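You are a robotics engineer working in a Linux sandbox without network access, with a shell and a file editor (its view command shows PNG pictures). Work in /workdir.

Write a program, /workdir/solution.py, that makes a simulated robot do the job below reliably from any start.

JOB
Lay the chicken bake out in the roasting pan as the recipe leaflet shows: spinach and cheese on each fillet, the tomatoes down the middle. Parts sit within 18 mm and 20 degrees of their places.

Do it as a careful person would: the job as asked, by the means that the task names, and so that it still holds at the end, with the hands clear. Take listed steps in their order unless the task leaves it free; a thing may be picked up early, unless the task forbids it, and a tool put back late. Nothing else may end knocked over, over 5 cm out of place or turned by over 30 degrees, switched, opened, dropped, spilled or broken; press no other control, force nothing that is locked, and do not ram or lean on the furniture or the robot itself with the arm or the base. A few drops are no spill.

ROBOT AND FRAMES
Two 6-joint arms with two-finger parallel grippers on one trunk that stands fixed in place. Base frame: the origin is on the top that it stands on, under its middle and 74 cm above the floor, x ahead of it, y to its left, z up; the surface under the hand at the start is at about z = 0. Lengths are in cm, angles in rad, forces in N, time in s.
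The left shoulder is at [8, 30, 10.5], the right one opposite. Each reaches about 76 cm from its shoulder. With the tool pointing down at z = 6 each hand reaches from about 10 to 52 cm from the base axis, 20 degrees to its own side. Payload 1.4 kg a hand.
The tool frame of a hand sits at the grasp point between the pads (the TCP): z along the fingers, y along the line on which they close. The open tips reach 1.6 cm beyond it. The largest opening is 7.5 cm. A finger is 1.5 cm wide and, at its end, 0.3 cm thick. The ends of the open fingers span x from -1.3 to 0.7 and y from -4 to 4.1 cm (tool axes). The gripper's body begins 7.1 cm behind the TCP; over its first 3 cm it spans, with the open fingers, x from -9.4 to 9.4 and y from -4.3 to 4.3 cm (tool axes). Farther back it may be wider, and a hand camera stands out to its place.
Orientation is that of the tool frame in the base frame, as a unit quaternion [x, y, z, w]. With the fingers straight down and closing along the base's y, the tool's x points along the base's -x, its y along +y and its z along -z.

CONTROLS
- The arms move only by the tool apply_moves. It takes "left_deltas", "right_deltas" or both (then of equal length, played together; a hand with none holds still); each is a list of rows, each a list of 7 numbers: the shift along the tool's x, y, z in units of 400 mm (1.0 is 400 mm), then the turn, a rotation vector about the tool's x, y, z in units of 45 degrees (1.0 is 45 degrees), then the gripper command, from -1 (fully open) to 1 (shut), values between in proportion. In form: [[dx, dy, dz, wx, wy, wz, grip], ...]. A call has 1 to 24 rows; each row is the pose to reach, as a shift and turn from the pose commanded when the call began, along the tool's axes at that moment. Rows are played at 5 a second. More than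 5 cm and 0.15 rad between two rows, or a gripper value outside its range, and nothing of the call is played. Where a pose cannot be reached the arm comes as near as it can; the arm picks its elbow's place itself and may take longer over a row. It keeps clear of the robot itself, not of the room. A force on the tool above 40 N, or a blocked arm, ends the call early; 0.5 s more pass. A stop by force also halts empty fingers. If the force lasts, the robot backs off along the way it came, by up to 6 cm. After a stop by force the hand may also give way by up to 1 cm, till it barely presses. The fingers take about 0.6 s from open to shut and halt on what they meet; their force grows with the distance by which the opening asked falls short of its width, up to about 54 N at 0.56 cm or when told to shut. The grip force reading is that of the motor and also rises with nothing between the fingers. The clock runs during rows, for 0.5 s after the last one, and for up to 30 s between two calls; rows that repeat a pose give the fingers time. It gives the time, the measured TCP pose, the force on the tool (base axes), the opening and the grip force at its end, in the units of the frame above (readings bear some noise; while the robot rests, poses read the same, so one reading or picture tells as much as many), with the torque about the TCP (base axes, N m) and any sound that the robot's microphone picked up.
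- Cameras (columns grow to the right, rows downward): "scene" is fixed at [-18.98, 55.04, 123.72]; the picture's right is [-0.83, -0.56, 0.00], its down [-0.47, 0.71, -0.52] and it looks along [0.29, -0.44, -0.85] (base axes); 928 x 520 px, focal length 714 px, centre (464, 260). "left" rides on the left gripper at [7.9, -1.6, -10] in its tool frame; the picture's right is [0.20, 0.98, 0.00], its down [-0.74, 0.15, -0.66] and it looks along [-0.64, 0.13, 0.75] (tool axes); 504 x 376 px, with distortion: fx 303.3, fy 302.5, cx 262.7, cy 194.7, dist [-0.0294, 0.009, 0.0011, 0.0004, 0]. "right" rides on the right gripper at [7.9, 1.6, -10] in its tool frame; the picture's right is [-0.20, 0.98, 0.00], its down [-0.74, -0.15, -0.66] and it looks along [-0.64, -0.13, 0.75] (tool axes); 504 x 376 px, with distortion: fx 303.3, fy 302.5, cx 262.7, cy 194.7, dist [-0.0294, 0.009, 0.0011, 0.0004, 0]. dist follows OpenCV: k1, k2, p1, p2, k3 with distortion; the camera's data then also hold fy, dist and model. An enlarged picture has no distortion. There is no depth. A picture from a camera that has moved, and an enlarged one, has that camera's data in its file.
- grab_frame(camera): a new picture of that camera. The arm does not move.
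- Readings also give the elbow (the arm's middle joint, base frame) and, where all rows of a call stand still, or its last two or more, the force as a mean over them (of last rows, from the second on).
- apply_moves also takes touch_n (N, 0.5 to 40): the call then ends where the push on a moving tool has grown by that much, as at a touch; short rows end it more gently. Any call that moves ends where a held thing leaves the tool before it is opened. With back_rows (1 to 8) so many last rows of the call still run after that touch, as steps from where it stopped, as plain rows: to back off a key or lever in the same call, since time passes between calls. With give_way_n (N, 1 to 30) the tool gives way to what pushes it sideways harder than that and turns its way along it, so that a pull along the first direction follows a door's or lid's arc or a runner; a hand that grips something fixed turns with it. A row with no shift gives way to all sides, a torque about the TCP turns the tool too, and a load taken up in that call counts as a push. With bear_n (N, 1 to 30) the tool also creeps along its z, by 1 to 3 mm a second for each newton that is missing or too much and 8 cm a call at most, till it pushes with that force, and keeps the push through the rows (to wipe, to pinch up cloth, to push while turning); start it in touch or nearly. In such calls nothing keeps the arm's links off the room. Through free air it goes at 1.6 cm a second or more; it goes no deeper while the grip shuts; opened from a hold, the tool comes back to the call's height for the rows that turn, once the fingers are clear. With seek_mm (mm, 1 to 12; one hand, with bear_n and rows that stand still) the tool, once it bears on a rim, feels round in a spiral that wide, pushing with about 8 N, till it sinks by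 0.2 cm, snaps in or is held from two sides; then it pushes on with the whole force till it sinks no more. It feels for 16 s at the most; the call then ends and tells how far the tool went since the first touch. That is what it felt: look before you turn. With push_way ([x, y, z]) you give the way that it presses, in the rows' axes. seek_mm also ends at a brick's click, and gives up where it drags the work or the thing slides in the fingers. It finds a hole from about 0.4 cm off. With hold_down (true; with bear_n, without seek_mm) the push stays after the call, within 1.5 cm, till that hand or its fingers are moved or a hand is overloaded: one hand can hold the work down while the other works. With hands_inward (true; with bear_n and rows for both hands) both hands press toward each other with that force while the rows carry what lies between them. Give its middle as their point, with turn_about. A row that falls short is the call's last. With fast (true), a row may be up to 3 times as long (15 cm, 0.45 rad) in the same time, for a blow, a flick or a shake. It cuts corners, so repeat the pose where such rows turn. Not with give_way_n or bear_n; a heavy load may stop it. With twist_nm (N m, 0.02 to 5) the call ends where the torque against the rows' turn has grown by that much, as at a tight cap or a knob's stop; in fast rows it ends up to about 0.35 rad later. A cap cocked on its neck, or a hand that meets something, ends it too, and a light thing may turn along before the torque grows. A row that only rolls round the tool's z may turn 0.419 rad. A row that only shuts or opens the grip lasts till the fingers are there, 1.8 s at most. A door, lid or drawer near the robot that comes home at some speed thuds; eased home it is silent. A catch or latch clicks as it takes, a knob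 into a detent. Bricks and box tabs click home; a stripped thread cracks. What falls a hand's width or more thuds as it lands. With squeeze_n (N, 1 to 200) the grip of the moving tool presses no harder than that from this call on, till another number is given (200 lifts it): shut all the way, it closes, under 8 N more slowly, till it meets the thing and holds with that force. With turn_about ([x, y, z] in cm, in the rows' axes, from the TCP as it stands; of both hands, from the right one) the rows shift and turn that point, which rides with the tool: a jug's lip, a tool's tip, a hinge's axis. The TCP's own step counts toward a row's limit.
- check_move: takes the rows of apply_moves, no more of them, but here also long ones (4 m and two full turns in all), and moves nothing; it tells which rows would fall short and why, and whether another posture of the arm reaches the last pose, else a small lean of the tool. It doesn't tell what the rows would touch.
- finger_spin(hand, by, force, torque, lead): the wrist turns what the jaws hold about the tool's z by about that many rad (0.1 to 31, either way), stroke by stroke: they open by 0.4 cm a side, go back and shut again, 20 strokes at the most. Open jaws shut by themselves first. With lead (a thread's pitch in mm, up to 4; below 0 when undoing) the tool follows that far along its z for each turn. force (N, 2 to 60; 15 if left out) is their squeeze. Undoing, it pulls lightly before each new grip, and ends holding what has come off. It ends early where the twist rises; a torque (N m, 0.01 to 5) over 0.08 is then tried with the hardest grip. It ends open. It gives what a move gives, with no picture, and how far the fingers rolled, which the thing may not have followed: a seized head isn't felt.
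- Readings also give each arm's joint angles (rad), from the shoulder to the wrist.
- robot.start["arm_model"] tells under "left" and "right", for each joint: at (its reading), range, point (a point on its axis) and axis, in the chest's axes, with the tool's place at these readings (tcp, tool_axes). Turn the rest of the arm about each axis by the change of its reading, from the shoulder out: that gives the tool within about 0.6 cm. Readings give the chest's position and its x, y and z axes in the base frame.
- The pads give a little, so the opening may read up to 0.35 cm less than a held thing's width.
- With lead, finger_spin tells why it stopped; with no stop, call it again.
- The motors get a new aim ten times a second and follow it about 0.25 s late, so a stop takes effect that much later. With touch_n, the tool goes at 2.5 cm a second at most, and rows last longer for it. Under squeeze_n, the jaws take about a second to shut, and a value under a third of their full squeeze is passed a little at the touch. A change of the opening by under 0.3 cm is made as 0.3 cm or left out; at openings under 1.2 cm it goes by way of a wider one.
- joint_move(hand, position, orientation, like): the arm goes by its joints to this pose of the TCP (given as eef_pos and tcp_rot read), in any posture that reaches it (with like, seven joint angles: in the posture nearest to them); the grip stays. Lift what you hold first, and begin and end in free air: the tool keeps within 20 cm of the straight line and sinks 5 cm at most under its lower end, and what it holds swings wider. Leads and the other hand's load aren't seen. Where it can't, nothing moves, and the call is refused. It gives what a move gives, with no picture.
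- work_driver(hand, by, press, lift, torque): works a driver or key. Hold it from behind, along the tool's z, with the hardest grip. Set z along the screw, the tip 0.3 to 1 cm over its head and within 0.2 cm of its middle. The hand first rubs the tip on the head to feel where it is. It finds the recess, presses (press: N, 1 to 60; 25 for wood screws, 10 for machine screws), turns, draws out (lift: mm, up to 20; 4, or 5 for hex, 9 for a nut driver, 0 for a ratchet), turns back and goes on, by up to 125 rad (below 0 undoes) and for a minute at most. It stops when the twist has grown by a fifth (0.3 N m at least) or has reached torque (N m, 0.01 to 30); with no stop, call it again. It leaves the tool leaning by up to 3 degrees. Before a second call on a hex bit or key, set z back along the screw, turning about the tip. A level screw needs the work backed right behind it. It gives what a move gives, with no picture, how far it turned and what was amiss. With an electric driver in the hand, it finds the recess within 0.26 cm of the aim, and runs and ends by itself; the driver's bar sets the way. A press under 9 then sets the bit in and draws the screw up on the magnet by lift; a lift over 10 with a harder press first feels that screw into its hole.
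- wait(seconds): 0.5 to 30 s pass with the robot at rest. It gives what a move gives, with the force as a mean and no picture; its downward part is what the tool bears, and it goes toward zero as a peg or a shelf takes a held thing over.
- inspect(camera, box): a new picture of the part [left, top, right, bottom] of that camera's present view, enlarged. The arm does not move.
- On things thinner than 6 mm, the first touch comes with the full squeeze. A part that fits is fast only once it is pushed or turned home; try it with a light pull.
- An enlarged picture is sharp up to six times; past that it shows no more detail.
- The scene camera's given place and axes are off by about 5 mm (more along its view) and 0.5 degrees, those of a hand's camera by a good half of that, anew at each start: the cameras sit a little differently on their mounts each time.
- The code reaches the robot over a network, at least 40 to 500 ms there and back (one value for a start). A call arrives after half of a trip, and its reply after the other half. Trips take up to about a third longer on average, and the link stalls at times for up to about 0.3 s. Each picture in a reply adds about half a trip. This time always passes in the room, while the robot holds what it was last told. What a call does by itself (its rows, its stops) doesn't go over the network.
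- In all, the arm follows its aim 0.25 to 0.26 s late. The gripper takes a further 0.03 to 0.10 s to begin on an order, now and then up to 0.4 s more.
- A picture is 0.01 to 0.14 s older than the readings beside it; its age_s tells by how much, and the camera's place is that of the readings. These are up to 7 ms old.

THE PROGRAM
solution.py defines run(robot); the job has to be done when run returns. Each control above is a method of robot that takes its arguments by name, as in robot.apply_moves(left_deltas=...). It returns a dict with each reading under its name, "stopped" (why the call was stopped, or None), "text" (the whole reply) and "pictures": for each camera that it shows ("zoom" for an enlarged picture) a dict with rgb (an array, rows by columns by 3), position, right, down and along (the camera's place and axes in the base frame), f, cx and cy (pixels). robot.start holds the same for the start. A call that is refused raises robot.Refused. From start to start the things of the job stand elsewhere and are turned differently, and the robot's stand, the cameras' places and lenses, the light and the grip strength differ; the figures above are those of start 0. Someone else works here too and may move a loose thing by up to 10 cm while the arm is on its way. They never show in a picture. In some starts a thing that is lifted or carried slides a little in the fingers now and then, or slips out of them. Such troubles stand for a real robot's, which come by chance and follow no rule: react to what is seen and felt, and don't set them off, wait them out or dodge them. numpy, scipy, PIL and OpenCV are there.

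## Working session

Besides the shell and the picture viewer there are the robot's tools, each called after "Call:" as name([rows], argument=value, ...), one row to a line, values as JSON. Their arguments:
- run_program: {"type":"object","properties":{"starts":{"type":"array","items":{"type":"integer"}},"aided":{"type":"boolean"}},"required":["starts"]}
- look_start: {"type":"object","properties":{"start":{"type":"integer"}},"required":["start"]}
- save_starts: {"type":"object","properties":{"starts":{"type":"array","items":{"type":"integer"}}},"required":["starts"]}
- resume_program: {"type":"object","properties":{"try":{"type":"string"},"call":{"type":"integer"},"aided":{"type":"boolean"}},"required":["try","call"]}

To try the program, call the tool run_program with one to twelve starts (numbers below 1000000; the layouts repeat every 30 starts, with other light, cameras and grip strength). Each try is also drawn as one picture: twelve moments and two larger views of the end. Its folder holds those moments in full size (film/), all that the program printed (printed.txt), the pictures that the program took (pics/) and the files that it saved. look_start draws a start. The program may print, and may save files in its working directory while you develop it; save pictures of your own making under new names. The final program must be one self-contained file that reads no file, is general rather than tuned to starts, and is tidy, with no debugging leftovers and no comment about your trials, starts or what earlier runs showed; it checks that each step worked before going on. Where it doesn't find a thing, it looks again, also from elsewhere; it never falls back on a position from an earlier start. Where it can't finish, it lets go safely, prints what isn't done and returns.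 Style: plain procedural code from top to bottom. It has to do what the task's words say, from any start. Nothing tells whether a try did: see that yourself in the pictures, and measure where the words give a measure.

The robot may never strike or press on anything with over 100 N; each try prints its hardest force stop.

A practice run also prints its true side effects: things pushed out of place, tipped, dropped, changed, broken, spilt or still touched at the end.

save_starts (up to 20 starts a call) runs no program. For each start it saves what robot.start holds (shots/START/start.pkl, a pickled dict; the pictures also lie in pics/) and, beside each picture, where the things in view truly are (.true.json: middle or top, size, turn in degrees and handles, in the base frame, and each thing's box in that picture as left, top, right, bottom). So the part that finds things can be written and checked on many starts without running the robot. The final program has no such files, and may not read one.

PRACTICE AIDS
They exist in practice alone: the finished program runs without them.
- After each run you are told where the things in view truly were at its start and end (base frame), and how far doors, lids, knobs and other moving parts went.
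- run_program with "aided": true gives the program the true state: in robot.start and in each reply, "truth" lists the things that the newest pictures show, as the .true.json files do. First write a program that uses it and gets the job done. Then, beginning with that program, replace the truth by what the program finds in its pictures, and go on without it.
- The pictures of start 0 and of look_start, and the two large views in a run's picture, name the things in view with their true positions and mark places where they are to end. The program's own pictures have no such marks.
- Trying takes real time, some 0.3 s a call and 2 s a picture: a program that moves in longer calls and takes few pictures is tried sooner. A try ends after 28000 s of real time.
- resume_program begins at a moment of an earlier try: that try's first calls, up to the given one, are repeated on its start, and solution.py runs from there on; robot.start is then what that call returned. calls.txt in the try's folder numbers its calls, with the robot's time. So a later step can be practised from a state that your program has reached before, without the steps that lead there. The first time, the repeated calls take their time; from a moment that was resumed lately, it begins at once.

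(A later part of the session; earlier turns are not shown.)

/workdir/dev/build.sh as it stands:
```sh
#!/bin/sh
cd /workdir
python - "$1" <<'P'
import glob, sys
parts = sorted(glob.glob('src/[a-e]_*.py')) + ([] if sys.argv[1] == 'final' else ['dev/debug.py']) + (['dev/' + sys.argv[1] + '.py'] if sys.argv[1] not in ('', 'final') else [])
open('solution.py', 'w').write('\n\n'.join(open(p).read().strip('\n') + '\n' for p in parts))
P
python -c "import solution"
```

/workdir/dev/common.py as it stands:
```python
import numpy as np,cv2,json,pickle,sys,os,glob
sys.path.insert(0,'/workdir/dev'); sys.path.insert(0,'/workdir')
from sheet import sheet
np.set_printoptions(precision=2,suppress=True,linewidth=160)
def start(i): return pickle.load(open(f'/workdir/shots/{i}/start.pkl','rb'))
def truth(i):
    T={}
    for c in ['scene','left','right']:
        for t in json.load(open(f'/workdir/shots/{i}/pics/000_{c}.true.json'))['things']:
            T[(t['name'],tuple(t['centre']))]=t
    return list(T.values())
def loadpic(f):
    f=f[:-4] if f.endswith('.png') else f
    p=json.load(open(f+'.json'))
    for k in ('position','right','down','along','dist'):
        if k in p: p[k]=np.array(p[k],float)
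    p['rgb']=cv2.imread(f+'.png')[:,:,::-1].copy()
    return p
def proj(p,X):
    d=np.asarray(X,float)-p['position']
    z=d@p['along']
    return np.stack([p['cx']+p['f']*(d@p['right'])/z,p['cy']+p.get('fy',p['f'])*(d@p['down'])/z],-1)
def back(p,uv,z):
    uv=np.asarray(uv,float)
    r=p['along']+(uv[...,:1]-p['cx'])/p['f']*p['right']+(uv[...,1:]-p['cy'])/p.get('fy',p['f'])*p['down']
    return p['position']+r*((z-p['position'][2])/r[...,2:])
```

```bash
cd /workdir; cat src/e_job.py
```

```text
# ---------------------------------------------------------------- moving and looking

SQUEEZE = 4.0  # N; soft food keeps a dent from about 7

# Sweeps of the right arm, mirrored for the left: first joint in degrees, then the other five.
SWEEPS = [((-10, 15, 40, 65), (0.25, 1.5, 1.36, 0.0, 0.0)),
          ((70, 46, 22, -2, -26, -50), (-0.35, 1.55, 1.4, 0.25, -1.8)),
          ((-85, -60, -35, -10, 15, 40, 65), (-0.35, 1.75, 1.4, -0.2, 1.35)),
          ((0, -20, -40, -60, -80), (-0.35, 1.75, 1.4, 0.25, 1.35))]


def send(robot, world, hand, postures, insist=False):
    """One call with a row for each posture. False if the arm did not get to the last one.

    Rows that would fall short are played only if the caller insists. Such rows, like a stop, change
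    the commanded pose that later rows count from, so the arm is then adrift.
    """
    origin, axes = forward(hand, world['aim'][hand])
    place, rot = forward(hand, np.array(postures))
    grip = 1.0 if world['held'][hand] else 1 - 2 * world['gap'][hand] / WIDE_OPEN
    turns = Rotation.from_matrix(axes.T @ rot).as_rotvec()
    rows = np.c_[(place - origin) @ axes / 40, turns / (np.pi / 4), np.full(len(place), grip)]
    deltas = {hand + '_deltas': rows.tolist()}
    try:
        short = 'fall short' in robot.check_move(**deltas)['text']
        if short and not insist:
            return False
        world['reply'] = robot.apply_moves(**deltas, squeeze_n=SQUEEZE)
    except robot.Refused:
        return False
    q = read_joints(hand, world['reply'])
    at, axes = forward(hand, q)
    astray = np.linalg.norm(at - place[-1]) > 1.6 or np.linalg.norm(axes - rot[-1]) > 0.1
    if world['reply']['stopped'] or short or astray:
        world['aim'][hand], world['adrift'][hand] = q, True
        return False
    world['aim'][hand] = postures[-1]
    return True


def play(robot, world, hand, postures, step=4.0, insist=False):
    """Move the arm through the postures, easing in and out. False if it did not get there."""
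    path = joint_path([world['aim'][hand], *postures])
    place, rot = forward(hand, path)
    shift = np.linalg.norm(np.diff(place, axis=0), axis=1)
    angle = Rotation.from_matrix(np.swapaxes(rot[:-1], 1, 2) @ rot[1:]).magnitude()
    rows = np.r_[0, np.cumsum(np.maximum(shift / step, angle / 0.13))]
    calls = int(rows[-1] / 14) + 1
    time = np.linspace(0, 1, int(1.5 * rows[-1] / calls) + 4)[1:]
    for k in range(calls):
        marks = (k + time ** 2 * (3 - 2 * time)) * rows[-1] / calls
        postures = np.stack([np.interp(marks, rows, joint) for joint in path.T], 1)
        if not send(robot, world, hand, postures, insist):
            return False
    return True


def set_gap(robot, world, hand, gap):
    world['gap'][hand] = min(gap, WIDE_OPEN)
    send(robot, world, hand, [world['aim'][hand]] * 4, insist=True)


def let_go(robot, world, hand, gap):
    world['held'][hand], world['slid'] = None, np.zeros(3)
    set_gap(robot, world, hand, gap)


def open_wide(robot, world, hand):
    if not world['held'][hand] and world['gap'][hand] < WIDE_OPEN:
        set_gap(robot, world, hand, WIDE_OPEN)


def settle(robot, world, hand):
    """Wait until the soft joints have stopped swinging."""
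    for _ in range(6):
        before = read_joints(hand, world['reply'])
        world['reply'] = robot.wait(seconds=0.5)
        if abs(read_joints(hand, world['reply']) - before).max() < 0.0035:
            return


def regain_aim(robot, world, hand):
    """After a stop, command the present posture outright, so that rows start from a known pose."""
    q = np.clip(world['aim'][hand], JOINT_LOW + JOINT_MARGIN, JOINT_HIGH - JOINT_MARGIN)
    place, rot = forward(hand, q)
    try:
        world['reply'] = robot.joint_move(hand=hand, position=place.tolist(),
                                          orientation=Rotation.from_matrix(rot).as_quat().tolist(),
                                          like=list(world['reply'][hand + '_joint angles']))
    except robot.Refused:
        return
    world['aim'][hand], world['adrift'][hand] = q, False


def move_freely(robot, world, hand, goal):
    """Bring the arm through free air to a posture, by a wider way where one is barred."""
    for margin in (1.5, 3.0, 4.5):
        if world['adrift'][hand]:
            rise(robot, world, hand)
            regain_aim(robot, world, hand)
        if play(robot, world, hand, route(world, hand, goal, margin)):
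            return True
        if world['reply']['stopped']:
            break
    return False


def travel(robot, world, hand, goal):
    """Park the other arm, then bring this one to a posture. False if either did not get there."""
    other = HANDS[1 - HANDS.index(hand)]
    parked = abs(world['aim'][other] - PARKED[other]).max() < 0.1
    parked = parked or move_freely(robot, world, other, PARKED[other])
    return parked and move_freely(robot, world, hand, goal)


def take_view(robot, world, hand):
    """A hand's view once the arm is still. Fingers that have lost their piece are opened."""
    settle(robot, world, hand)
    if world['held'][hand] and not is_holding(world, hand):
        let_go(robot, world, hand, world['gap'][hand] + SPARE)
    return make_view(world, hand, robot.grab_frame(camera=hand)['pictures'][hand])


def survey(robot, world):
    """Sweep both cameras over the table, each time from other angles, and find everything on it."""
    first, views = world['surveys'] == 0, []
    offset = (0, -10, 6, -5)[world['surveys'] % 4]
    for hand in HANDS:
        travel(robot, world, hand, drawn_in(hand, world['aim'][hand]))
        open_wide(robot, world, hand)
        mirror = [SIDE[hand], 1, 1, 1, SIDE[hand], SIDE[hand]]
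        for angles, rest in SWEEPS:
            for angle in angles:
                travel(robot, world, hand, np.r_[np.radians(angle + offset), rest] * mirror)
                views.append(take_view(robot, world, hand))
        travel(robot, world, hand, PARKED[hand])
        if first:
            calibrate_mount(world, hand, [view for view in views if view['hand'] == hand])
    observe_table(world, views)
    world.update(stale=False, surveys=world['surveys'] + 1, idle=world['idle'] + 1,
                 counted=min(count_pieces(world, *PIECES), len(PLACES)),
                 sway=dict.fromkeys(HANDS, np.zeros(6)))


def look(robot, world, hand):
    """Take a picture from here. A survey is due if a vessel has moved or a piece is lost."""
    view, held = take_view(robot, world, hand), world['held'][hand]
    if held and held['name'] == 'fillet':
        observe_held_fillet(world, view)
    in_place = observe_near(world, view)
    if count_pieces(world, *PIECES) < world['counted'] or not in_place:
        world['stale'] = world['idle'] < 3


def carry_level(world):
    """The height at which the fingertips pass over everything in the pan and on the trays."""
    tops = [pose_of(world, thing)[2] + HEIGHT[thing['name']] for thing in world['things']]
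    return max([HEIGHT['pan'], *tops]) + 2.5


def look_at(robot, world, hand, grasp, farther=0.0):
    """Look at a grasp from back along its fingers. False if the arm did not get there."""
    place, rot = grasp
    tips = place + TIP * rot[:, 2]
    back = max(6.0, (carry_level(world) - tips[2]) / -rot[2, 2]) + farther
    options = np.array([posture(world, hand, place - (back + extra) * rot[:, 2], rot, tips)
                        for extra in np.arange(0, 10, 0.5)])
    at, axes = true_tool(world, hand, options)
    spare = np.minimum((at + TIP * axes[..., 2])[:, 2] + 0.2 - carry_level(world),
                       self_room(world, hand, options, WIDE_OPEN) - 1.5)
    arrived = travel(robot, world, hand, options[np.minimum(spare, 0).argmax()])
    if arrived:
        open_wide(robot, world, hand)
    look(robot, world, hand)
    return arrived


def over(world, hand, grasp, height):
    """The posture at a height over a grasp, on the way up from it."""
    place, rot = grasp
    return posture(world, hand, place + height * way_up(world, hand, place, rot), rot)


def way_down(world, hand, grasp, lowest):
    """Postures from the carrying level down to a little over a grasp."""
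    top = max(carry_level(world) + TIP - grasp[0][2], 2.5)
    return [over(world, hand, grasp, height) for height in np.linspace(top, lowest, 5)]


def hover(robot, world, hand, grasp, height):
    """Come down to a height over a grasp and look. False if the arm did not get there."""
    line = way_down(world, hand, grasp, height)
    arrived = travel(robot, world, hand, line[0]) and play(robot, world, hand, line[1:], 1.5)
    look(robot, world, hand)
    return arrived


def lower(robot, world, hand, grasp):
    """Go on down to the grasp, making up for the soft joints' lag. True if it got there."""
    height = tool_now(world, hand)[0][2] - grasp[0][2]
    path = [over(world, hand, grasp, height), over(world, hand, grasp, 0)]
    target = forward(hand, path[-1])[0]
    for step in range(4):
        q = read_joints(hand, world['reply'])
        miss = forward(hand, q)[0] - target
        aims = np.clip(np.array(path) + world['aim'][hand] - q, JOINT_LOW, JOINT_HIGH)
        beyond = forward(hand, aims[-1])[0] - target
        close = np.linalg.norm(miss[:2]) < 0.22 and -0.15 < miss[2] < 0.2
        pressing = step > 0 and (beyond[2] < -0.6 or np.linalg.norm(beyond[:2]) > 1.2)
        if close or pressing or step == 3:
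            break
        if not play(robot, world, hand, aims, 0.6):
            return False
        settle(robot, world, hand)
        path = path[-1:]
    return np.linalg.norm(miss[:2]) < 0.6 and miss[2] < 0.7


def followed(grasp, before, after):
    """The grasp moved along with a small change in its piece's pose; None for a large change."""
    shift, yaw = after[:3] - before[:3], wrap(after[3] - before[3])
    small = np.linalg.norm(shift * [1, 1, 0.5]) < 1 and abs(yaw) < 0.15
    return (grasp[0] + shift, turn(2, yaw) @ grasp[1]) if small else None


def tool_now(world, hand):
    """The tool's true pose at the latest readings."""
    return true_tool(world, hand, read_joints(hand, world['reply']) + world['sway'][hand])


def sink(robot, world, hand):
    """Lower the held piece straight down onto whatever is under it."""
    place, rot = true_tool(world, hand, world['aim'][hand])
    points = held_points(world, hand) @ rot.T + place
    drop = (points[:, 2] - relief(world)[0][cells(points)]).min()
    line = [posture(world, hand, place - [0, 0, down], rot) for down in np.linspace(0, drop, 5)]
    play(robot, world, hand, line, 0.6, insist=True)


def rise(robot, world, hand):
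    """Lift the tool to the carrying level."""
    here = true_tool(world, hand, world['aim'][hand] + world['sway'][hand])
    play(robot, world, hand, way_down(world, hand, here, 0.7)[::-1], 1.5, insist=True)


# ---------------------------------------------------------------- the places in the pan

def nominal_pose(world, spot):
    """The pose on the pan's floor of a spot in the pan's frame."""
    pan = pose_of(world, things_named(world, 'pan')[0])
    return np.r_[to_table(pan, np.array(spot, float)), FLOOR, pan[3]]


def goal_pose(world, name, spot):
    """Where to set a piece down for a place of the recipe; None while its support is missing."""
    if not things_named(world, 'pan'):
        return None
    pose = nominal_pose(world, spot)
    if name in UNDER:
        base = piece_at(world, UNDER[name], spot)
        if base is None:
            return None
        under = pose_of(world, base)
        pose[:3] = *(0.6 * under[:2] + 0.4 * pose[:2]), under[2] + HEIGHT[base['name']]
    return pose


def piece_at(world, name, spot):
    """The piece that sits well at a place of the recipe, or None. A new one has to sit better."""
    goal = goal_pose(world, name, spot)
    if goal is None:
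        return None
    strict = (name, spot) not in world['passed'] and world['attempts'][name, spot] < 3
    distance, angle = (0.8, np.radians(10)) if strict else (1.45, np.radians(16))
    for piece in things_named(world, name):
        pose = pose_of(world, piece)
        near = np.linalg.norm(pose[:2] - nominal_pose(world, spot)[:2]) < distance
        straight = name != 'fillet' or abs(wrap(pose[3] - goal[3])) < angle
        if near and straight and abs(pose[2] - goal[2]) < 0.9:
            return piece
    return None


def open_places(world):
    """The places still empty in the first step of the recipe that has any."""
    world['passed'] = {place for place in PLACES if piece_at(world, *place)}
    steps = [[place for place in step if place not in world['passed']] for step in RECIPE]
    return next((step for step in steps if step), [])


def loose_pieces(world, *names):
    """Such pieces as are not yet at a place of the recipe."""
    placed = [piece_at(world, *place) for place in PLACES]
    return [piece for piece in things_named(world, *names) if piece not in placed]


def next_leg(world, places, spare):
    """A leg toward one of the open places, or else one that clears the way, or else None."""
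    world['spare'] = spare
    loose = loose_pieces(world, *PIECES)
    goals = [(place, goal_pose(world, *place)) for place in places]
    goals = [(place, goal, occupants(world, place[0], goal))
             for place, goal in goals if goal is not None]
    in_the_way = []
    for place, goal, there in sorted(goals, key=lambda g: -len(g[2])):
        pieces = [piece for piece in loose if piece['name'] == place[0]]
        ready = [piece for piece in pieces if not load_on(world, piece) and there in ([], [piece])]
        leg = plan_move(world, ready, goal, place) if ready else None
        if leg:
            return leg
        in_the_way += there
        for pose in [goal] + [pose_of(world, piece) for piece in pieces] if pieces else []:
            in_the_way += [other for other in loose
                           if other['name'] != place[0] and covers(world, other, pose, -6)]
    for piece in in_the_way:
        while piece['name'] in PIECES and load_on(world, piece):
            piece = load_on(world, piece)[0]
        if piece in loose:
            room = free_room(world, [piece])
            take = hold_options(world, room, piece['name'], pose_of(world, piece))[0]
            pose, ways = plan_putting_by(world, piece['name'], take, room)
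            if pose is not None:
                return make_leg(piece, pose, ways)
    return None


def next_push(world, places):
    """The best push for a hemmed-in piece that one of the open places needs, or None."""
    pieces = loose_pieces(world, *(name for name, _ in places)) if world['pushes'] < 8 else []
    pushes = [push for piece in pieces for push in push_options(world, piece)]
    return min(pushes, key=lambda push: push['cost'], default=None)


# ---------------------------------------------------------------- picking and placing

def is_holding(world, hand):
    """Whether the fingers stand as far apart as their piece is wide."""
    held, gap = world['held'][hand], world['reply'][hand + '_finger_gap']
    return bool(held) and abs(gap + 0.15 - WIDTH[held['name']]) < 0.8


def back_off(robot, world, hand, grasp):
    """Give up a grasp that did not work, so that another one is chosen next time."""
    world['baulked'].append((hand, *grasp))
    rise(robot, world, hand)


def come_down(robot, world, hand, piece, pose, grasp):
    """Bring the fingers down at a piece, following it in a last look. Their pose then, or None."""
    arrived = hover(robot, world, hand, grasp, HEIGHT[piece['name']] + 0.7)
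    exact = piece in world['things'] and followed(grasp, pose, pose_of(world, piece))
    if arrived and not exact:
        rise(robot, world, hand)
        return None
    world['idle'] = 0
    if arrived and lower(robot, world, hand, exact):
        return exact
    back_off(robot, world, hand, grasp)
    return None


def close_on(robot, world, hand, piece):
    """Shut the fingers gently on a piece. False, with them open again, if they did not get it."""
    name, gap = piece['name'], world['gap'][hand]
    world['held'][hand] = {'name': name, 'pose': pose_of(world, piece),
                           'grasp': tool_now(world, hand)}
    world['gap'][hand] = WIDTH[name]
    send(robot, world, hand, [world['aim'][hand]] * 8, insist=True)
    if not is_holding(world, hand):
        let_go(robot, world, hand, gap)
    return bool(world['held'][hand])


def pick(robot, world, leg):
    """Look at the leg's piece, take it and lift it. True if the hand then holds it."""
    hand, piece = leg['hand'], leg['piece']
    name, pose = piece['name'], pose_of(world, piece)
    grasp = planned_grasp(world, free_room(world, [piece]), leg, pose)
    for farther in (0, 4):
        if not look_at(robot, world, hand, grasp, farther):
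            back_off(robot, world, hand, grasp)
            return False
        if world['stale'] or piece not in world['things']:
            return False
        if piece['seen']:
            break
    turned, pose = abs(wrap(pose_of(world, piece)[3] - pose[3])) > 1, pose_of(world, piece)
    room = free_room(world, [piece])
    grasp = planned_grasp(world, room, leg, pose)
    if grasp is None or turned or load_on(world, piece):
        return False
    set_gap(robot, world, hand, widest_gap(world, hand, room, name, grasp))
    exact = come_down(robot, world, hand, piece, pose, grasp)
    if not exact:
        return False
    if not close_on(robot, world, hand, piece):
        back_off(robot, world, hand, grasp)
        return False
    world['things'].remove(piece)
    leg['from'] = pose_of(world, piece), exact
    rise(robot, world, hand)
    settle(robot, world, hand)
    if not is_holding(world, hand):
        look(robot, world, hand)
        return False
    return True


def nudge(robot, world, push):
    """Push a piece a short way with the shut fingers, and look for it anew."""
    hand, piece, grasp = push['hand'], push['piece'], push['grasp']
    pose = pose_of(world, piece)
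    world['pushes'] += 1
    if not look_at(robot, world, hand, grasp):
        back_off(robot, world, hand, grasp)
        return
    if world['stale'] or piece not in world['things']:
        return
    set_gap(robot, world, hand, 0)
    exact = come_down(robot, world, hand, piece, pose, grasp)
    if exact:
        place, rot = exact
        lag = world['aim'][hand] - over(world, hand, exact, 0)
        line = [posture(world, hand, place + part * push['shift'], rot) + lag
                for part in (0.25, 0.5, 0.75, 1, 0.9)]
        play(robot, world, hand, np.clip(line, JOINT_LOW, JOINT_HIGH), 0.6)
        world['things'].remove(piece)
        rise(robot, world, hand)
        look_at(robot, world, hand, (place + 1.5 * push['shift'], rot), 4)
    world['idle'] = 1


def landing(world, leg):
    """Pose and grasp for setting the held piece down: the leg's end, or where there is room."""
    name, room = leg['piece']['name'], free_room(world)
    pose = goal_pose(world, *leg['place']) if leg['place'] else leg['to']
    if pose is None or occupants(world, name, pose) or not planned_grasp(world, room, leg, pose):
        take = np.full((len(HANDS), len(GRIPS), 1 + (name == 'fillet')), np.inf)
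        take[leg['way']] = 0
        pose = plan_putting_by(world, name, take, room)[0]
        leg.update(place=None, to=pose)
    return leg['from'] if pose is None else (pose, planned_grasp(world, room, leg, pose))


def bring_down(robot, world, leg):
    """One try at bringing the held piece down at its landing. Its pose and grasp there, or None."""
    hand = leg['hand']
    if world['stale']:
        survey(robot, world)
    before, grasp = landing(world, leg)
    if is_holding(world, hand):
        look_at(robot, world, hand, grasp)
    pose, grasp = landing(world, leg)
    changed = world['stale'] or np.linalg.norm(pose[:2] - before[:2]) > 3
    if changed or not is_holding(world, hand):
        return None
    slid = world['slid']
    arrived = hover(robot, world, hand, grasp, 1.4)
    after, slide = landing(world, leg)[0], grasp[1] @ (world['slid'] - slid)
    exact = not world['stale'] and followed(grasp, pose, after - [*slide, 0])
    if not is_holding(world, hand) or (arrived and not exact):
        rise(robot, world, hand)
        return None
    if arrived and lower(robot, world, hand, (exact[0] + [0, 0, 0.15], exact[1])):
        return after, exact
    back_off(robot, world, hand, grasp)
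    return None


def put_down(robot, world, leg):
    """Carry the held piece to the leg's end, or failing that put it by, and look at it there."""
    hand, piece = leg['hand'], leg['piece']
    world['attempts'][leg['place']] += 1
    for tries in range(8):
        if tries == 4:
            leg.update(place=None, to=None)
        landed = bring_down(robot, world, leg)
        if not is_holding(world, hand):
            look(robot, world, hand)
            return
        if landed:
            break
    else:
        sink(robot, world, hand)
        let_go(robot, world, hand, world['gap'][hand] + SPARE)
        rise(robot, world, hand)
        world['stale'] = True
        return
    pose, grasp = landed
    let_go(robot, world, hand, widest_gap(world, hand, free_room(world), piece['name'], grasp))
    world['idle'] = 0
    world['things'].append(piece)
    reset_thing(world, piece, pose)
    rise(robot, world, hand)
    for farther in (0, 4):
        look_at(robot, world, hand, grasp, farther)
        if piece['seen'] or piece not in world['things']:
            break


# ---------------------------------------------------------------- the job

def lay_out(robot, world):
    """Fill the recipe's places step by step, until a survey of the table finds them all right.

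    Where a fresh survey leaves no easy move, a piece is pushed free or taken with less room.
    """
    for _ in range(70):
        if world['stale']:
            survey(robot, world)
        places = open_places(world)
        leg, push = next_leg(world, places, SPARE), None
        if not leg and world['idle'] and world['surveys'] < 12:
            push = next_push(world, places)
            leg = None if push else next_leg(world, places, TIGHT)
        if push:
            nudge(robot, world, push)
        elif leg:
            if pick(robot, world, leg):
                put_down(robot, world, leg)
        elif world['idle'] >= (4 if places else 1):
            return
        else:
            world['stale'] = True


def run(robot):
    """Lay the bake out, take the hands clear, and tell what is not done."""
    world = new_world(robot.start)
    lay_out(robot, world)
    for hand in HANDS:
        travel(robot, world, hand, PARKED[hand])
    undone = [f'{name} at {spot}' for name, spot in PLACES if not piece_at(world, name, spot)]
    print('Not done: ' + ', '.join(undone) if undone else 'The chicken bake is laid out.')
```

```bash
cd /workdir; cp -r src src_v10; cp solution.py dev/sol_v10.py; cat dev/debug.py; sh dev/build.sh; cd dev; (time python fake.py 3 9) 2>&1 | tail -20
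```

```text
# ======== development tracing (not part of the final program)
import pickle as _pk, time as _tm
np.set_printoptions(precision=2, suppress=True, linewidth=200)
_NM={'raw chicken fillet':'fillet','spinach portion':'spinach','mozzarella round':'mozzarella','cheddar round':'cheddar','red cherry tomato':'red tomato','yellow cherry tomato':'yellow tomato','foil-lined roasting pan':'pan','steel tray':'topping tray','white tray':'fillet tray'}
_LOG = []; _OUT = []; _EV = Counter(); _S = {}
def _p(*a):
    _OUT.append(' '.join(map(str, a))); open('trace.txt', 'a').write(_OUT[-1] + '\n')
def _log(e):
    with open('log.stream', 'ab') as f: _pk.dump(e, f)
def _snap(tag, rb, w): _log(('world', {'tag': tag, 'n': rb.n}, dict(w, reply={k: v for k, v in w['reply'].items() if k != 'pictures'})))
class _Spy:
    def __init__(s, r): s.r = r; s.start = r.start; s.Refused = r.Refused; s.n = 0; s.truth = None; s.truths = []
    def __getattr__(s, k):
        def call(**kw):
            s.n += 1
            try: out = getattr(s.r, k)(**kw)
            except s.Refused as e:
                _p('  !! refused', s.n + 0, k, e); _EV['refused'] += 1; s.n -= 1; raise
            keep = dict(out)
            if 'pictures' in out: keep['pictures'] = {c: dict(p, rgb=cv2.imencode('.png', p['rgb'])[1]) for c, p in out['pictures'].items()}
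            if k == 'grab_frame' and out.get('truth'): s.truth = out['truth']; s.truths.append(out['truth'])
            _log((k, kw, keep))
            odd = [out['text']] * ('fall short' in out['text']) if k == 'check_move' else [l for l in out.get('text', '').split('\n') if l and not l.startswith(('left', 'right', 'chest', 'head', 'time_s', 'taken', 'stops so far'))]
            if out.get('stopped') or odd: _p('  !! call', s.n, k, out.get('stopped') or odd); _EV['stop' if out.get('stopped') else 'note'] += 1
            return out
        return call
def _wrap(name, before=None, after=None):
    f = globals()[name]
    def g(*a, **k):
        if before: before(*a, **k)
        r = f(*a, **k)
        if after: after(r, *a, **k)
        return r
    globals()[name] = g
def _tp(t): return np.r_[t['centre'][:2], t['foot_top_z'][0], np.radians(t['yaw'])]
def _err(rb, w, t):
    p = pose_of(w, t); c = [_tp(x) for x in rb.truth or [] if _NM.get(x['name']) == t['name']]
    if not c: return '-'
    b = min(c, key=lambda x: np.linalg.norm(x[:3] - p[:3])); d = p - b
    return '%s%s' % (d[:3].round(1), ' %.0f' % np.degrees(wrap(d[3])) if t['name'] == 'fillet' else '')
def _things(w): return '; '.join('%s %.1f %.1f %.1f%s (%d/%d)' % (t['name'][:5], *pose_of(w, t)[:3], ' %.0f' % np.degrees(wrap(pose_of(w, t)[3])) if t['name'] in [*VESSELS, 'fillet'] else '', t['seen'], t['missed']) for t in w['things'])
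def _sv(r, rb, w):
    _S['w'] = w; _EV['survey'] += 1
    _p('SURVEY call', rb.n, 'n', w['counted'], _things(w), 'leaflet', w['leaflet'], *[np.degrees(arm_errors(w, h)[:6]).round(1) for h in HANDS])
_wrap('survey', before=lambda rb, w: (rb.truths.clear(), _snap('survey', rb, w)), after=_sv)
def _leg(rb, w, leg):
    _EV['leg'] += 1; _EV['relay'] += not leg['place']
    _p('LEG call', rb.n, 't', w['reply']['time_s'], leg['piece']['name'], pose_of(w, leg['piece']), '->', leg['to'], leg['hand'], 'tilt %.0f cant %.0f rise %.1f' % (*np.degrees(GRIPS[leg['way'][1]][:2]), GRIPS[leg['way'][1]][2]), leg['place'] or 'RELAY')
def _picked(r, rb, w, leg):
    _EV['nopick'] += not r
    _p('  pick', r, 'gap', w['reply'][leg['hand'] + '_finger_gap'], 'seen', leg['piece']['seen'], 'err', _err(rb, w, leg['piece']))
_wrap('pick', before=_leg, after=_picked)
_wrap('put_down', after=lambda r, rb, w, leg: _p('  put', (pose_of(w, leg['piece']) - (0 if leg['to'] is None else leg['to'])), 'seen', leg['piece']['seen'], 'known', leg['piece'] in w['things'], 'err', _err(rb, w, leg['piece'])))
def _ds(r, rb, w, h, g):
    f = w['reply'][h + '_wrist_force']; _EV['nodesc'] += not r; _S['fz'] = max(_S.get('fz', 0), f[2])
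    _p('  lower', r, 'calls', rb.n - w['n0'], 'miss', tool_now(w, h)[0] - g[0], 'aim dz %.2f' % (forward(h, w['aim'][h])[0] - forward(h, read_joints(h, w['reply']))[0])[2], 'force', f, 'gap %.1f' % w['gap'][h], 'q', w['aim'][h], 'self %.1f' % self_room(w, h, w['aim'][h], w['gap'][h]))
_wrap('lower', before=lambda rb, w, *a: w.update(n0=rb.n), after=_ds)
def _diff(r, rb, w, h):
    gone = [t for t in w['pre'] if t not in w['things']]; new = [t for t in w['things'] if t not in w['pre']]
    if gone or new or w['stale']:
        _EV['gone'] += len(gone); _EV['new'] += len(new)
        _p('  LOOK call', rb.n, 'gone', [(t['name'], pose_of(w, t), _err(rb, w, t)) for t in gone], 'new', [(t['name'], pose_of(w, t), _err(rb, w, t)) for t in new], 'stale', w['stale'], [t['name'] for t in things_named(w, *VESSELS) if t['missed']])
_wrap('look', before=lambda rb, w, h: (w.update(pre=list(w['things'])), _snap('look', rb, w)), after=_diff)
def _bo(rb, w, h, g):
    _EV['baulk'] += 1; _p('  BAULK call', rb.n, h, g[0], 'self', self_room(w, h, joints_for(w, h, *g), w['gap'][h]).round(1))
_wrap('back_off', before=_bo)
def _ra(rb, w, h): _EV['adrift'] += 1; _p('  ADRIFT call', rb.n, h)
_wrap('regain_aim', before=_ra)
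def _sl(r, w, v):
    if w['slid'] is not w['sl0']: _EV['slid'] += 1; _p('  SLID', w['slid'])
_wrap('observe_held_fillet', before=lambda w, v: w.update(sl0=w['slid']), after=_sl)
def _verdict(rb):
    T = {}
    for tr in rb.truths:
        for t in tr:
            if t['name'] in _NM: T[_NM[t['name']], tuple(np.round(t['centre'], 1))] = _tp(t)
    pans = [p for (n, _), p in T.items() if n == 'pan']
    if not pans: return 'no truth'
    pan = pans[-1]; out = []; worst = ang = 0
    for name, spot in PLACES:
        g = np.r_[to_table(pan, np.array(spot, float)), {'spinach': 2.6, 'mozzarella': 4.2, 'cheddar': 4.2}.get(name, .4)]
        c = [p for (n, _), p in T.items() if n == name]
        if not c: out.append(name + ' unseen'); continue
        b = min(c, key=lambda p: np.linalg.norm(p[:3] - g)); d = np.linalg.norm(b[:3] - g); a = abs(np.degrees(wrap(b[3] - pan[3]))) * (name == 'fillet')
        if d > 1.8 and len({tuple(np.round(p[:2] / 3)) for p in c}) < NEEDED[name]: out.append(name + ' unlisted')
        elif d > 1.8 or a > 20: out.append('%s %s off %.1f %.0f' % (name, spot, d, a))
        else: worst = max(worst, d); ang = max(ang, a)
    return '%s worst %.1f cm %.0f deg' % (out or 'OK', worst, ang)
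_run = run
def run(robot):
    spy = _Spy(robot); t = _tm.process_time(); _log(robot.start)
    try: _run(spy)
    finally:
        _p('VERDICT', _verdict(spy), dict(+_EV), 'fz %.0f' % _S.get('fz', 0), 'cpu', round(_tm.process_time() - t)); print(_OUT[-1])

3 undone [] fff*ff*fryyrssssmmcc moves 398 t 989 short 0 self 3.2 bias 0.8 pitch 1 bad [] cpu 36
9 undone [] ffffryy*yr[r t-20 c0]ssssmmc[l t0 c0]c moves 388 t 992 short 0 self 0.8 bias -0.3 pitch -8 bad [] cpu 44

real	1m20.653s
user	1m20.376s
sys	0m0.448s
```

```bash
cd /workdir; cat src/c_fit.py
```

```text
# ---------------------------------------------------------------- fitting the world to the pictures

EDGE_NOISE = {'mozzarella': 4.0, 'spinach': 3.0, 'pan': 3.0}  # pixels, where it is not 2


def silhouette(view, cam, name, pose):
    """Points round a thing's edge as the camera sees it: in its frame, as pixels, and outward."""
    body = BODY[name]
    if name in VESSELS:
        flat, order = body[:, :2], np.arange(len(body))
    else:
        flat = project(view, cam, to_table(pose, body))
        order = cv2.convexHull(flat.astype(np.float32), returnPoints=False)[:, 0]
    order = np.r_[order, order[0]]
    way = np.r_[0, np.cumsum(np.linalg.norm(np.diff(flat[order], axis=0), axis=1))]
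    count = 72 if name in VESSELS else 40 if name == 'fillet' else 28
    marks = (np.arange(count) + 0.5) * way[-1] / count
    local = np.stack([np.interp(marks, way, body[order, k]) for k in range(3)], 1)
    pixel = project(view, cam, to_table(pose, local))
    along = np.roll(pixel, -1, 0) - np.roll(pixel, 1, 0)
    normal = along[:, ::-1] * [1, -1] / (np.linalg.norm(along, axis=1, keepdims=True) + 1e-9)
    outward = project(view, cam, to_table(pose, local * [1.02, 1.02, 1])) - pixel
    return local, pixel, normal * np.sign(np.sign((outward * normal).sum(1)).sum())


def unhidden(maps, eye, points, at):
    """Which points the camera sees past all things but the one they belong to."""
    climb = np.arange(0.5, 14, 0.4)[:, None, None]
    ray = points + (eye - points) * climb / (eye[2] - points[:, 2:])
    height, owner, below = (image[cells(ray)] for image in maps)
    return ~((height > ray[..., 2]) & (below < ray[..., 2]) & (owner != at)).any(0)


def find_edges(view, name, pixel, normal, reach):
    """How far out from each pixel the thing's colour ends, and whether there is such an edge."""
    half = 3 if name == 'mozzarella' else 6
    steps = np.arange(-2 * reach - half, 2 * reach + half + 1) / 2
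    line = pixel[:, None] + steps[None, :, None] * normal[:, None]
    kernel = np.r_[np.ones(half), 0, -np.ones(half)] / half
    drop = np.max([gain * sliding_window_view(sample(view[image], line), len(kernel), 1) @ kernel
                   for image, gain in EDGES[name]], 0)
    steps = steps[half:-half]
    peak = (drop >= np.roll(drop, 1, 1)) & (drop >= np.roll(drop, -1, 1)) & (abs(steps) < reach)
    best = (np.minimum(drop, 1.5) * peak * np.exp(-(steps / reach) ** 2)).argmax(1)
    each = np.arange(len(pixel))
    return steps[best], (drop * peak)[each, best] > 0.25, sample(view['open'], line).min(1) > 0.99


def against_table(maps, eye, points, middle, at):
    """Which points of a vessel's rim have bare table, or its own wall, showing just outside."""
    height, owner, _ = maps
    beyond = points + 0.8 * (points - middle) / np.linalg.norm(points - middle, axis=1)[:, None]
    table = cells(eye + (beyond - eye) * eye[2] / (eye[2] - beyond[:, 2:]))
    return (owner[table] == 0) | ((owner[table] == at) & (height[table] > 3.5))


def fit_outline(view, cam, maps, name, at, guess, reaches):
    """Slide a thing's outline from the guess onto its edges in one picture.

    The sighting tells how much of the outline is shown, and what share of that lies on an edge.
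    """
    eye, pose, sighting = cam[0], np.array(guess, float), None
    doubt = np.array([1, 1, 0.5, 0.15 if name == 'fillet' or name in VESSELS else 0.001])
    for reach in reaches:
        local, pixel, normal = silhouette(view, cam, name, pose)
        points = to_table(pose, local)
        offset, found, free = find_edges(view, name, pixel, normal, reach)
        free &= unhidden(maps, eye, points, at)
        free &= np.linalg.norm(points[:, :2] - eye[:2], axis=1) < 1.5 * (eye[2] - points[:, 2])
        if name in VESSELS:
            free &= against_table(maps, eye, points, pose[:3], at)
        found &= free
        edge = pixel + offset[:, None] * normal
        moved = [project(view, cam, to_table(pose + d, local)) for d in np.eye(4) * 0.01]
        slope = ((moved - pixel) * normal).sum(2).T / 0.01
        step = np.zeros(4)
        for scale in (reach, reach / 2, 1.5):
            weight = found / (1 + ((offset - slope @ step) / scale) ** 2) / 4
            step = np.linalg.solve(slope.T @ (slope * weight[:, None]) + np.diag(doubt ** -2),
                                   slope.T @ (weight * offset) - (pose - guess) / doubt ** 2)
        pose = pose + step
        miss = np.where(found, abs(offset - slope @ step), 9)[free]
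        slack = {'spinach': 0.22, 'fillet': 0.18, 'pan': 0.3}.get(name, 0.14)
        slack = max(1.3, slack * view['lens'][0, 0] / np.linalg.norm(pose[:3] - eye))
        sighting = {'view': view, 'name': name, 'at': at, 'pose': pose, 'local': local[found],
                    'edge': edge[found], 'normal': normal[found], 'shown': free.mean(),
                    'share': (miss < slack).sum() / max(free.sum(), 1),
                    'cost': np.minimum(miss / slack, 2).sum() / max(free.sum(), 1)}
        if found.sum() < 4:
            break
    return sighting


def misses(view, cam, sightings, x, errors, nudge=np.zeros(4)):
    """Pixels by which the things' outlines pass the edges found for them."""
    points = np.vstack([to_table(x[s['at']:s['at'] + 4] + nudge, s['local']) for s in sightings])
    edge, normal = (np.vstack([s[key] for s in sightings]) for key in ('edge', 'normal'))
    bias = np.concatenate([[errors[EDGE_BIAS[s['name']]] * s['local'].any()] * len(s['edge'])
                           for s in sightings])
    return ((project(view, cam, points) - edge) * normal).sum(1) + bias


def adjust(world, sightings, scales=(6, 3, 2, 1.5), sway=SWAY_DOUBT):
    """Bring the arms' errors and the things' poses in line with the sightings, by least squares."""
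    views = list({id(s['view']): s['view'] for s in sightings}.values())
    size, arm = len(world['x']), len(ARM_DOUBT)
    prior = np.r_[world['x'], np.zeros(6 * len(views))]
    known = block_diag(np.linalg.inv(world['cov']), np.diag(np.tile(sway, len(views)) ** -2))
    x = prior.copy()
    for scale in scales:
        normal, pull = known.copy(), known @ (prior - x)
        for k, view in enumerate(views):
            mine = [s for s in sightings if s['view'] is view]
            own = np.r_[ARM_AT[view['hand']] + np.arange(arm), size + 6 * k + np.arange(6)]
            cam = camera(world, view, x[own[:arm]], x[own[arm:]])
            miss = misses(view, cam, mine, x, x[own])
            slope = np.zeros((len(miss), len(x)))
            for column, d in zip(own, np.eye(len(own)) * 1e-4):
                varied = x[own] + d
                moved = camera(world, view, varied[:arm], varied[arm:])
                slope[:, column] = (misses(view, moved, mine, x, varied) - miss) / 1e-4
            at = np.concatenate([[s['at']] * len(s['edge']) for s in mine])
            for column, d in enumerate(np.eye(4) * 1e-4):
                nudged = misses(view, cam, mine, x, x[own], d)
                slope[np.arange(len(miss)), at + column] = (nudged - miss) / 1e-4
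            noise = np.concatenate([[EDGE_NOISE.get(s['name'], 2)] * len(s['edge']) for s in mine])
            weight = 1 / (1 + (miss / scale) ** 2) / noise ** 2
            normal += slope.T @ (slope * weight[:, None])
            pull -= slope.T @ (weight * miss)
        x += np.linalg.solve(normal, pull)
    world['x'], world['cov'] = x[:size], np.linalg.inv(normal)[:size, :size]
    for k, view in enumerate(views):
        view['sway'] = x[size + 6 * k:size + 6 * k + 6]


def calibrate_mount(world, hand, views):
    """The fingertips, seen in every picture, tell where the camera sits on the hand."""
    view = views[0]
    light = np.percentile([np.exp(v['light'], dtype=np.float32) for v in views], 70, axis=0)
    tips = np.array([[0.7, side * (view['gap'] / 2 + 0.15), TIP] for side in (-1, 1)])
    errors = arm_errors(world, hand)
    expected = project(view, mount(hand, errors), tips)
    found = []
    for u, v in expected.astype(int):
        window = light[v - 30:v + 30, u - 35:u + 35]
        rows, cols = np.nonzero(window < np.percentile(window, [3, 70]).mean())
        found.append([u - 35 + cols[rows <= rows.min() + 2].mean(), v - 30 + rows.min() - 1.5])
    miss = (found - expected).ravel()
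    if abs(miss).max() < 25:
        slope = np.zeros((4, len(world['x'])))
        for k, d in enumerate(np.eye(len(errors)) * 1e-4):
            moved = project(view, mount(hand, errors + d), tips)
            slope[:, ARM_AT[hand] + k] = (moved - expected).ravel() / 1e-4
        gain = world['cov'] @ slope.T @ np.linalg.inv(slope @ world['cov'] @ slope.T + np.eye(4))
        world['x'] += gain @ miss
        world['cov'] -= gain @ slope @ world['cov']


def calibrate_roughly(world, spots):
    """First values for the arms' errors, from pieces whose middles show in several pictures."""
    spots = sorted((s for s in spots if s['score'] > 0.7 and s['name'] != 'mozzarella'),
                   key=lambda s: -s['score'])
    draft = dict(world)
    for radius in (2.5, 2.0, 1.5, 1.2):
        places = np.array([on_plane(s['view'], camera(draft, s['view']), s['pixel'], 1.5)
                           for s in spots])
        draft = dict(world, things=[])
        sightings, left = [], list(range(len(spots)))
        while left:
            name, middle = spots[left[0]]['name'], places[left[0]]
            reach = radius * (1.5 if name == 'fillet' else 1)
            for _ in range(3):
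                near = [k for k in left
                        if spots[k]['name'] == name and np.linalg.norm(places[k] - middle) < reach]
                middle = places[near].mean(0)
            left = [k for k in left[1:] if k not in near]
            if len(near) > 2:
                pose = [*middle[:2], 0.3 + HEIGHT[name] / 2, 0]
                at = add_thing(draft, name, pose, [5, 5, 0.2, 0.001])['at']
                sightings += [{'view': spots[k]['view'], 'name': name, 'at': at,
                               'local': np.zeros((2, 3)), 'normal': np.eye(2),
                               'edge': np.tile(spots[k]['pixel'], (2, 1))} for k in near]
        if not sightings:
            return
        adjust(draft, sightings, (30, 12, 6, 4))
    world['x'] = draft['x'][:len(world['x'])]


def mosaic(world, views, z, images):
    """Mean over the views, on the map, of the images that a function gives for each view."""
    total = 0
    for view in views:
        cam = camera(world, view)
        total = total + np.array([from_above(view, cam, image * view['open'], z)
                                  for image in (1, *images(view))])
    return total[1:] / (total[0] + 0.5)


def vessel_marks(view):
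    """Images that tell the vessels apart: grey against wood, foil, chicken and spinach."""
    light, grey = view['light'].astype(np.float32), view['grey']
    crinkle = ramp(cv2.blur(abs(light - cv2.blur(light, (9, 9))), (9, 9)), 0.012, 0.035)
    return 2 * grey - 1, crinkle * grey, view['pink'], view['green']


def best_match(score, yaws):
    """The pose on the map at which a score map, made for each yaw, is highest, and that score."""
    peaks = [(cv2.minMaxLoc(score(yaw)), yaw) for yaw in yaws]
    (_, best, _, (col, row)), yaw = max(peaks, key=lambda peak: peak[0][1])
    return np.r_[GRID[row, col], 0, yaw], best


def move_vessel(world, vessel, pose):
    """If a vessel is found off its known pose, move it there with all that it holds."""
    before = pose_of(world, vessel)
    yaw = wrap(2 * (pose[3] - before[3])) / 2
    pose = np.r_[pose[:3], before[3] + yaw]
    if np.linalg.norm(pose[:2] - before[:2]) + 15 * abs(yaw) > 1.3:
        for piece in things_named(world, *PIECES):
            was = pose_of(world, piece)
            if covers(world, vessel, was):
                place = to_table(pose, to_thing(before, was[:3]))
                reset_thing(world, piece, np.r_[place, was[3] + yaw])
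        reset_thing(world, vessel, pose)


def find_vessels(world, views):
    """Find the pan and the trays, and then the leaflet on the table that they leave free."""
    yaws, taken = np.radians(np.arange(-180, 0, 3)), np.zeros(MAP_SIZE[::-1], np.float32)
    for name in sorted(VESSELS, key=lambda name: not things_named(world, name)):
        grey, foil, pink, green = mosaic(world, views, HEIGHT[name], vessel_marks)
        inside = 2 * {'pan': foil, 'fillet tray': pink, 'topping tray': green}[name] - 3 * taken
        old = things_named(world, name)
        near = np.linalg.norm(GRID - pose_of(world, old[0])[:2], axis=2) < 15 if old else 1

        def likeness(yaw):
            rim = smooth(grey, band(name, yaw, -1.5, 0) - 0.5 * band(name, yaw, 0.1, 1.2))
            return near * (rim + smooth(inside, band(name, yaw, -99, -2.5)))

        pose, score = best_match(likeness, yaws)
        if score < 0.7:
            world['things'] = [t for t in world['things'] if t not in old]
            continue
        paint(taken, to_table(pose, OUTLINE[name]), 1)
        if old:
            move_vessel(world, old[0], pose)
        else:
            add_thing(world, name, pose)
    find_leaflet(world, views, (taken == 0) & (abs(GRID[..., 0] - 52) < 10))


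def find_leaflet(world, views, region):
    """Find the leaflet's foot, a straight edge from wood to grey, so that the arms keep off it."""
    grey = mosaic(world, views, 0, vessel_marks)[0] * region
    steps = np.dstack(np.meshgrid(*[np.arange(-90, 91) * CELL] * 2))

    def foot(yaw):
        back, along = np.moveaxis(to_thing([0, 0, 0, yaw], steps), 2, 0)
        kernel = np.sign(back) * (abs(back) < 2) * (abs(along) < LEAFLET_WIDTH / 2)
        return smooth(grey, kernel / abs(kernel).sum())

    pose, score = best_match(foot, np.radians(np.arange(-14, 15, 2)))
    if score > 0.4:
        world['leaflet'] = pose


def fits_of(world, views, maps, name, at, pose, reaches):
    """A thing's outline fitted in every view that shows some of it."""
    fits = []
    for view in views:
        cam = camera(world, view)
        if sample(view['open'], project(view, cam, to_table(pose, BODY[name]))).mean() > 0.12:
            fits.append(fit_outline(view, cam, maps, name, at, pose, reaches))
    return fits


def is_seen(fit):
    """Whether enough of a fitted outline lies on edges of the picture."""
    if fit['name'] in VESSELS:
        return fit['shown'] > 0.1 and fit['share'] > 0.55
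    return fit['shown'] > 0.45 and fit['share'] > 0.68


def is_missed(fit):
    """Whether the thing would show in the picture, but does not."""
    return fit['shown'] > (0.2 if fit['name'] in VESSELS else 0.6) and fit['share'] < 0.4


def narrow_end_vote(world, fits, maps):
    """Above zero where a fillet's outline fits better as it is than turned end for end."""
    vote = 0
    for fit in fits:
        if fit['shown'] > 0.7:
            other = fit_outline(fit['view'], camera(world, fit['view']), maps, 'fillet', fit['at'],
                                fit['pose'] + [0, 0, 0, np.pi], (6, 4))
            vote += (other['cost'] - fit['cost']) * (is_seen(fit) or is_seen(other))
    return vote


def check_thing(world, views, maps, thing):
    """A known thing's sightings in the views; a fillet is turned end for end if they say so."""
    name, at = thing['name'], thing['at']
    reaches = (14, 8, 5) if name in VESSELS else (12, 6, 4)
    fits = fits_of(world, views, maps, name, at, pose_of(world, thing), reaches)
    if name == 'fillet':
        thing['vote'] = min(thing['vote'] + narrow_end_vote(world, fits, maps), 2)
        if thing['vote'] < 0:
            thing['vote'] *= -1
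            world['x'][at + 3] += np.pi
            fits = fits_of(world, views, maps, name, at, pose_of(world, thing), reaches)
    thing['seen'], thing['missed'] = sum(map(is_seen, fits)), sum(map(is_missed, fits))
    return [fit for fit in fits if is_seen(fit)]


def resting_poses(world, maps, spot):
    """Where on its line of sight a spotted piece could rest on what is known to be there."""
    view, name = spot['view'], spot['name']
    cam = camera(world, view)
    middle = LAYERS[name][0][1] if name == 'mozzarella' else HEIGHT[name] / 2
    for z in np.arange(6, -0.1, -0.2):
        place = on_plane(view, cam, spot['pixel'], z + middle)
        ground = maps[0][cells(place)] * (maps[2][cells(place)] < z + middle)
        if z - 0.15 < ground < z + 0.15:
            for yaw in (0, np.pi) if name == 'fillet' else (0,):
                yield np.r_[place[:2], ground, spot['yaw'] + yaw]


def is_known(world, spot):
    """Whether a known piece of that colour shows where one was spotted."""
    view, name = spot['view'], spot['name']
    cam = camera(world, view)
    alike = ('cheddar', 'yellow tomato') if name in ('cheddar', 'yellow tomato') else (name,)
    for piece in things_named(world, *alike):
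        pixels = project(view, cam, to_table(pose_of(world, piece), BODY[piece['name']]))
        hull = cv2.convexHull(pixels.astype(np.float32))
        if cv2.pointPolygonTest(hull, tuple(spot['pixel']), False) > 0:
            return True
    return False


def add_new_pieces(world, views, spots):
    """Take into the world each spotted piece that it lacks and that the pictures bear out."""
    sightings, maps = [], relief(world)
    for spot in sorted(spots, key=lambda s: (PIECES.index(s['name']), -s['score'])):
        view, name = spot['view'], spot['name']
        all_found = name == 'mozzarella' and count_pieces(world, name) >= NEEDED[name]
        if all_found or is_known(world, spot):
            continue
        cam = camera(world, view)
        fits = [(fit_outline(view, cam, maps, name, -1, pose, (10, 6, 4)), pose[2])
                for pose in resting_poses(world, maps, spot)]
        fits = [(fit, z) for fit, z in fits
                if fit['shown'] > 0.65 and fit['share'] > 0.8 and abs(fit['pose'][2] - z) < 1]
        if not fits:
            continue
        fit, z = min(fits, key=lambda f: f[0]['cost'] + 0.3 * abs(f[0]['pose'][2] - f[1]))
        ray = fit['pose'][:3] - cam[0]
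        pose = np.r_[fit['pose'][:3] + ray * (z - fit['pose'][2]) / ray[2], fit['pose'][3]]
        piece = add_thing(world, name, pose)
        seen = check_thing(world, views, maps, piece)
        if piece['seen'] < max(min(len(views), 2), 2 * piece['missed']):
            world['things'].remove(piece)
            continue
        sightings += seen
        maps = relief(world)
    return sightings


def check_things(world, views):
    """Sightings of the known things. An uncovered piece that is plainly gone is forgotten."""
    maps, sightings = relief(world), []
    for thing in sorted(world['things'], key=lambda t: -pose_of(world, t)[2]):
        covered = thing['name'] in PIECES and load_on(world, thing)
        if covered and thing['name'] != 'fillet':
            continue
        seen = check_thing(world, views, maps, thing)
        if thing['name'] in PIECES and not covered and thing['missed'] > thing['seen']:
            world['things'].remove(thing)
        else:
            sightings += seen
    return sightings


def merge_doubles(world):
    """Of two pieces that have come to lie at one place, keep the one seen more often."""
    kept = []
    for piece in sorted(things_named(world, *PIECES), key=lambda piece: -piece['seen']):
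        place = pose_of(world, piece)[:3]
        if any(np.linalg.norm(place - other) < 1.0 for other in kept):
            world['things'].remove(piece)
        kept.append(place)


def observe_table(world, views):
    """Bring the world up to date with pictures of the whole table."""
    spots = [spot for view in views for spot in spot_pieces(world, view)]
    if not world['things']:
        calibrate_roughly(world, spots)
    for thing in world['things']:
        reset_thing(world, thing, pose_of(world, thing))
    find_vessels(world, views)
    for _ in range(2):
        adjust(world, check_things(world, views) + add_new_pieces(world, views, spots))
        merge_doubles(world)


def observe_held_fillet(world, view):
    """Find how far the held fillet has slid in the fingers, as if it lay where it was taken."""
    hand = view['hand']
    pose, (place, rot) = world['held'][hand]['pose'], world['held'][hand]['grasp']
    eye, axes = mount(hand, arm_errors(world, hand))
    cam, bare = (place + rot @ eye, rot @ axes), dict(view, open=open_part(view, []))
    nothing = np.zeros((3, MAP_SIZE[1], MAP_SIZE[0]))
    guesses = [np.r_[to_table(pose, np.array([x, 0, z])), pose[3]]
               for x in range(-4, 5) for z in (0, -1.2)]
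    fits = [fit_outline(bare, cam, nothing, 'fillet', 0, guess, (14, 8, 5)) for guess in guesses]
    fit = min((fit for fit in fits if is_seen(fit)), key=lambda fit: fit['cost'], default=None)
    if fit:
        slid = (fit['pose'] - pose)[:3] @ rot * [1, 0, 1]
        if np.linalg.norm(slid - world['slid']) > 0.5:
            world['slid'] = slid


def find_sway(world, view):
    """Find the joints' play in one picture, with all else held where it is known to be."""
    maps, fits = relief(world), []
    for thing in world['things']:
        pose = pose_of(world, thing)
        fits += fits_of(world, [view], maps, thing['name'], thing['at'], pose, (20, 10, 5))
    frozen = dict(world, cov=world['cov'] * 1e-3)
    adjust(frozen, [fit for fit in fits if is_seen(fit)], (12, 6, 3, 2), 3 * SWAY_DOUBT)


def displacement(world, fit):
    """How far a sighted thing's edges are, on average, from where they were known to be."""
    view = fit['view']
    cam = camera(world, view)
    pixels = abs(misses(view, cam, [fit], world['x'], arm_errors(world, view['hand']))).mean()
    distance = np.linalg.norm(to_table(fit['pose'], fit['local']) - cam[0], axis=1).mean()
    return pixels * distance / view['lens'][0, 0]


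def observe_near(world, view):
    """Bring the world up to date with one picture. False if it shows that a vessel has moved."""
    hand = view['hand']
    own = ARM_AT[hand] + np.arange(9)
    world['cov'][own, own] += (0.03 * ARM_DOUBT[:9]) ** 2  # the arm's errors change with posture
    find_sway(world, view)
    sightings = check_things(world, [view])
    in_place = not any(vessel['missed'] for vessel in things_named(world, *VESSELS))
    for fit in sightings:
        thing = next(thing for thing in world['things'] if thing['at'] == fit['at'])
        off = displacement(world, fit)
        if thing['name'] in VESSELS:
            in_place &= off < 0.5
        elif off > 0.25:
            reset_thing(world, thing, pose_of(world, thing))
    if in_place:
        adjust(world, sightings + add_new_pieces(world, [view], spot_pieces(world, view)))
        merge_doubles(world)
    world['sway'][hand] = view['sway']
    return in_place
```

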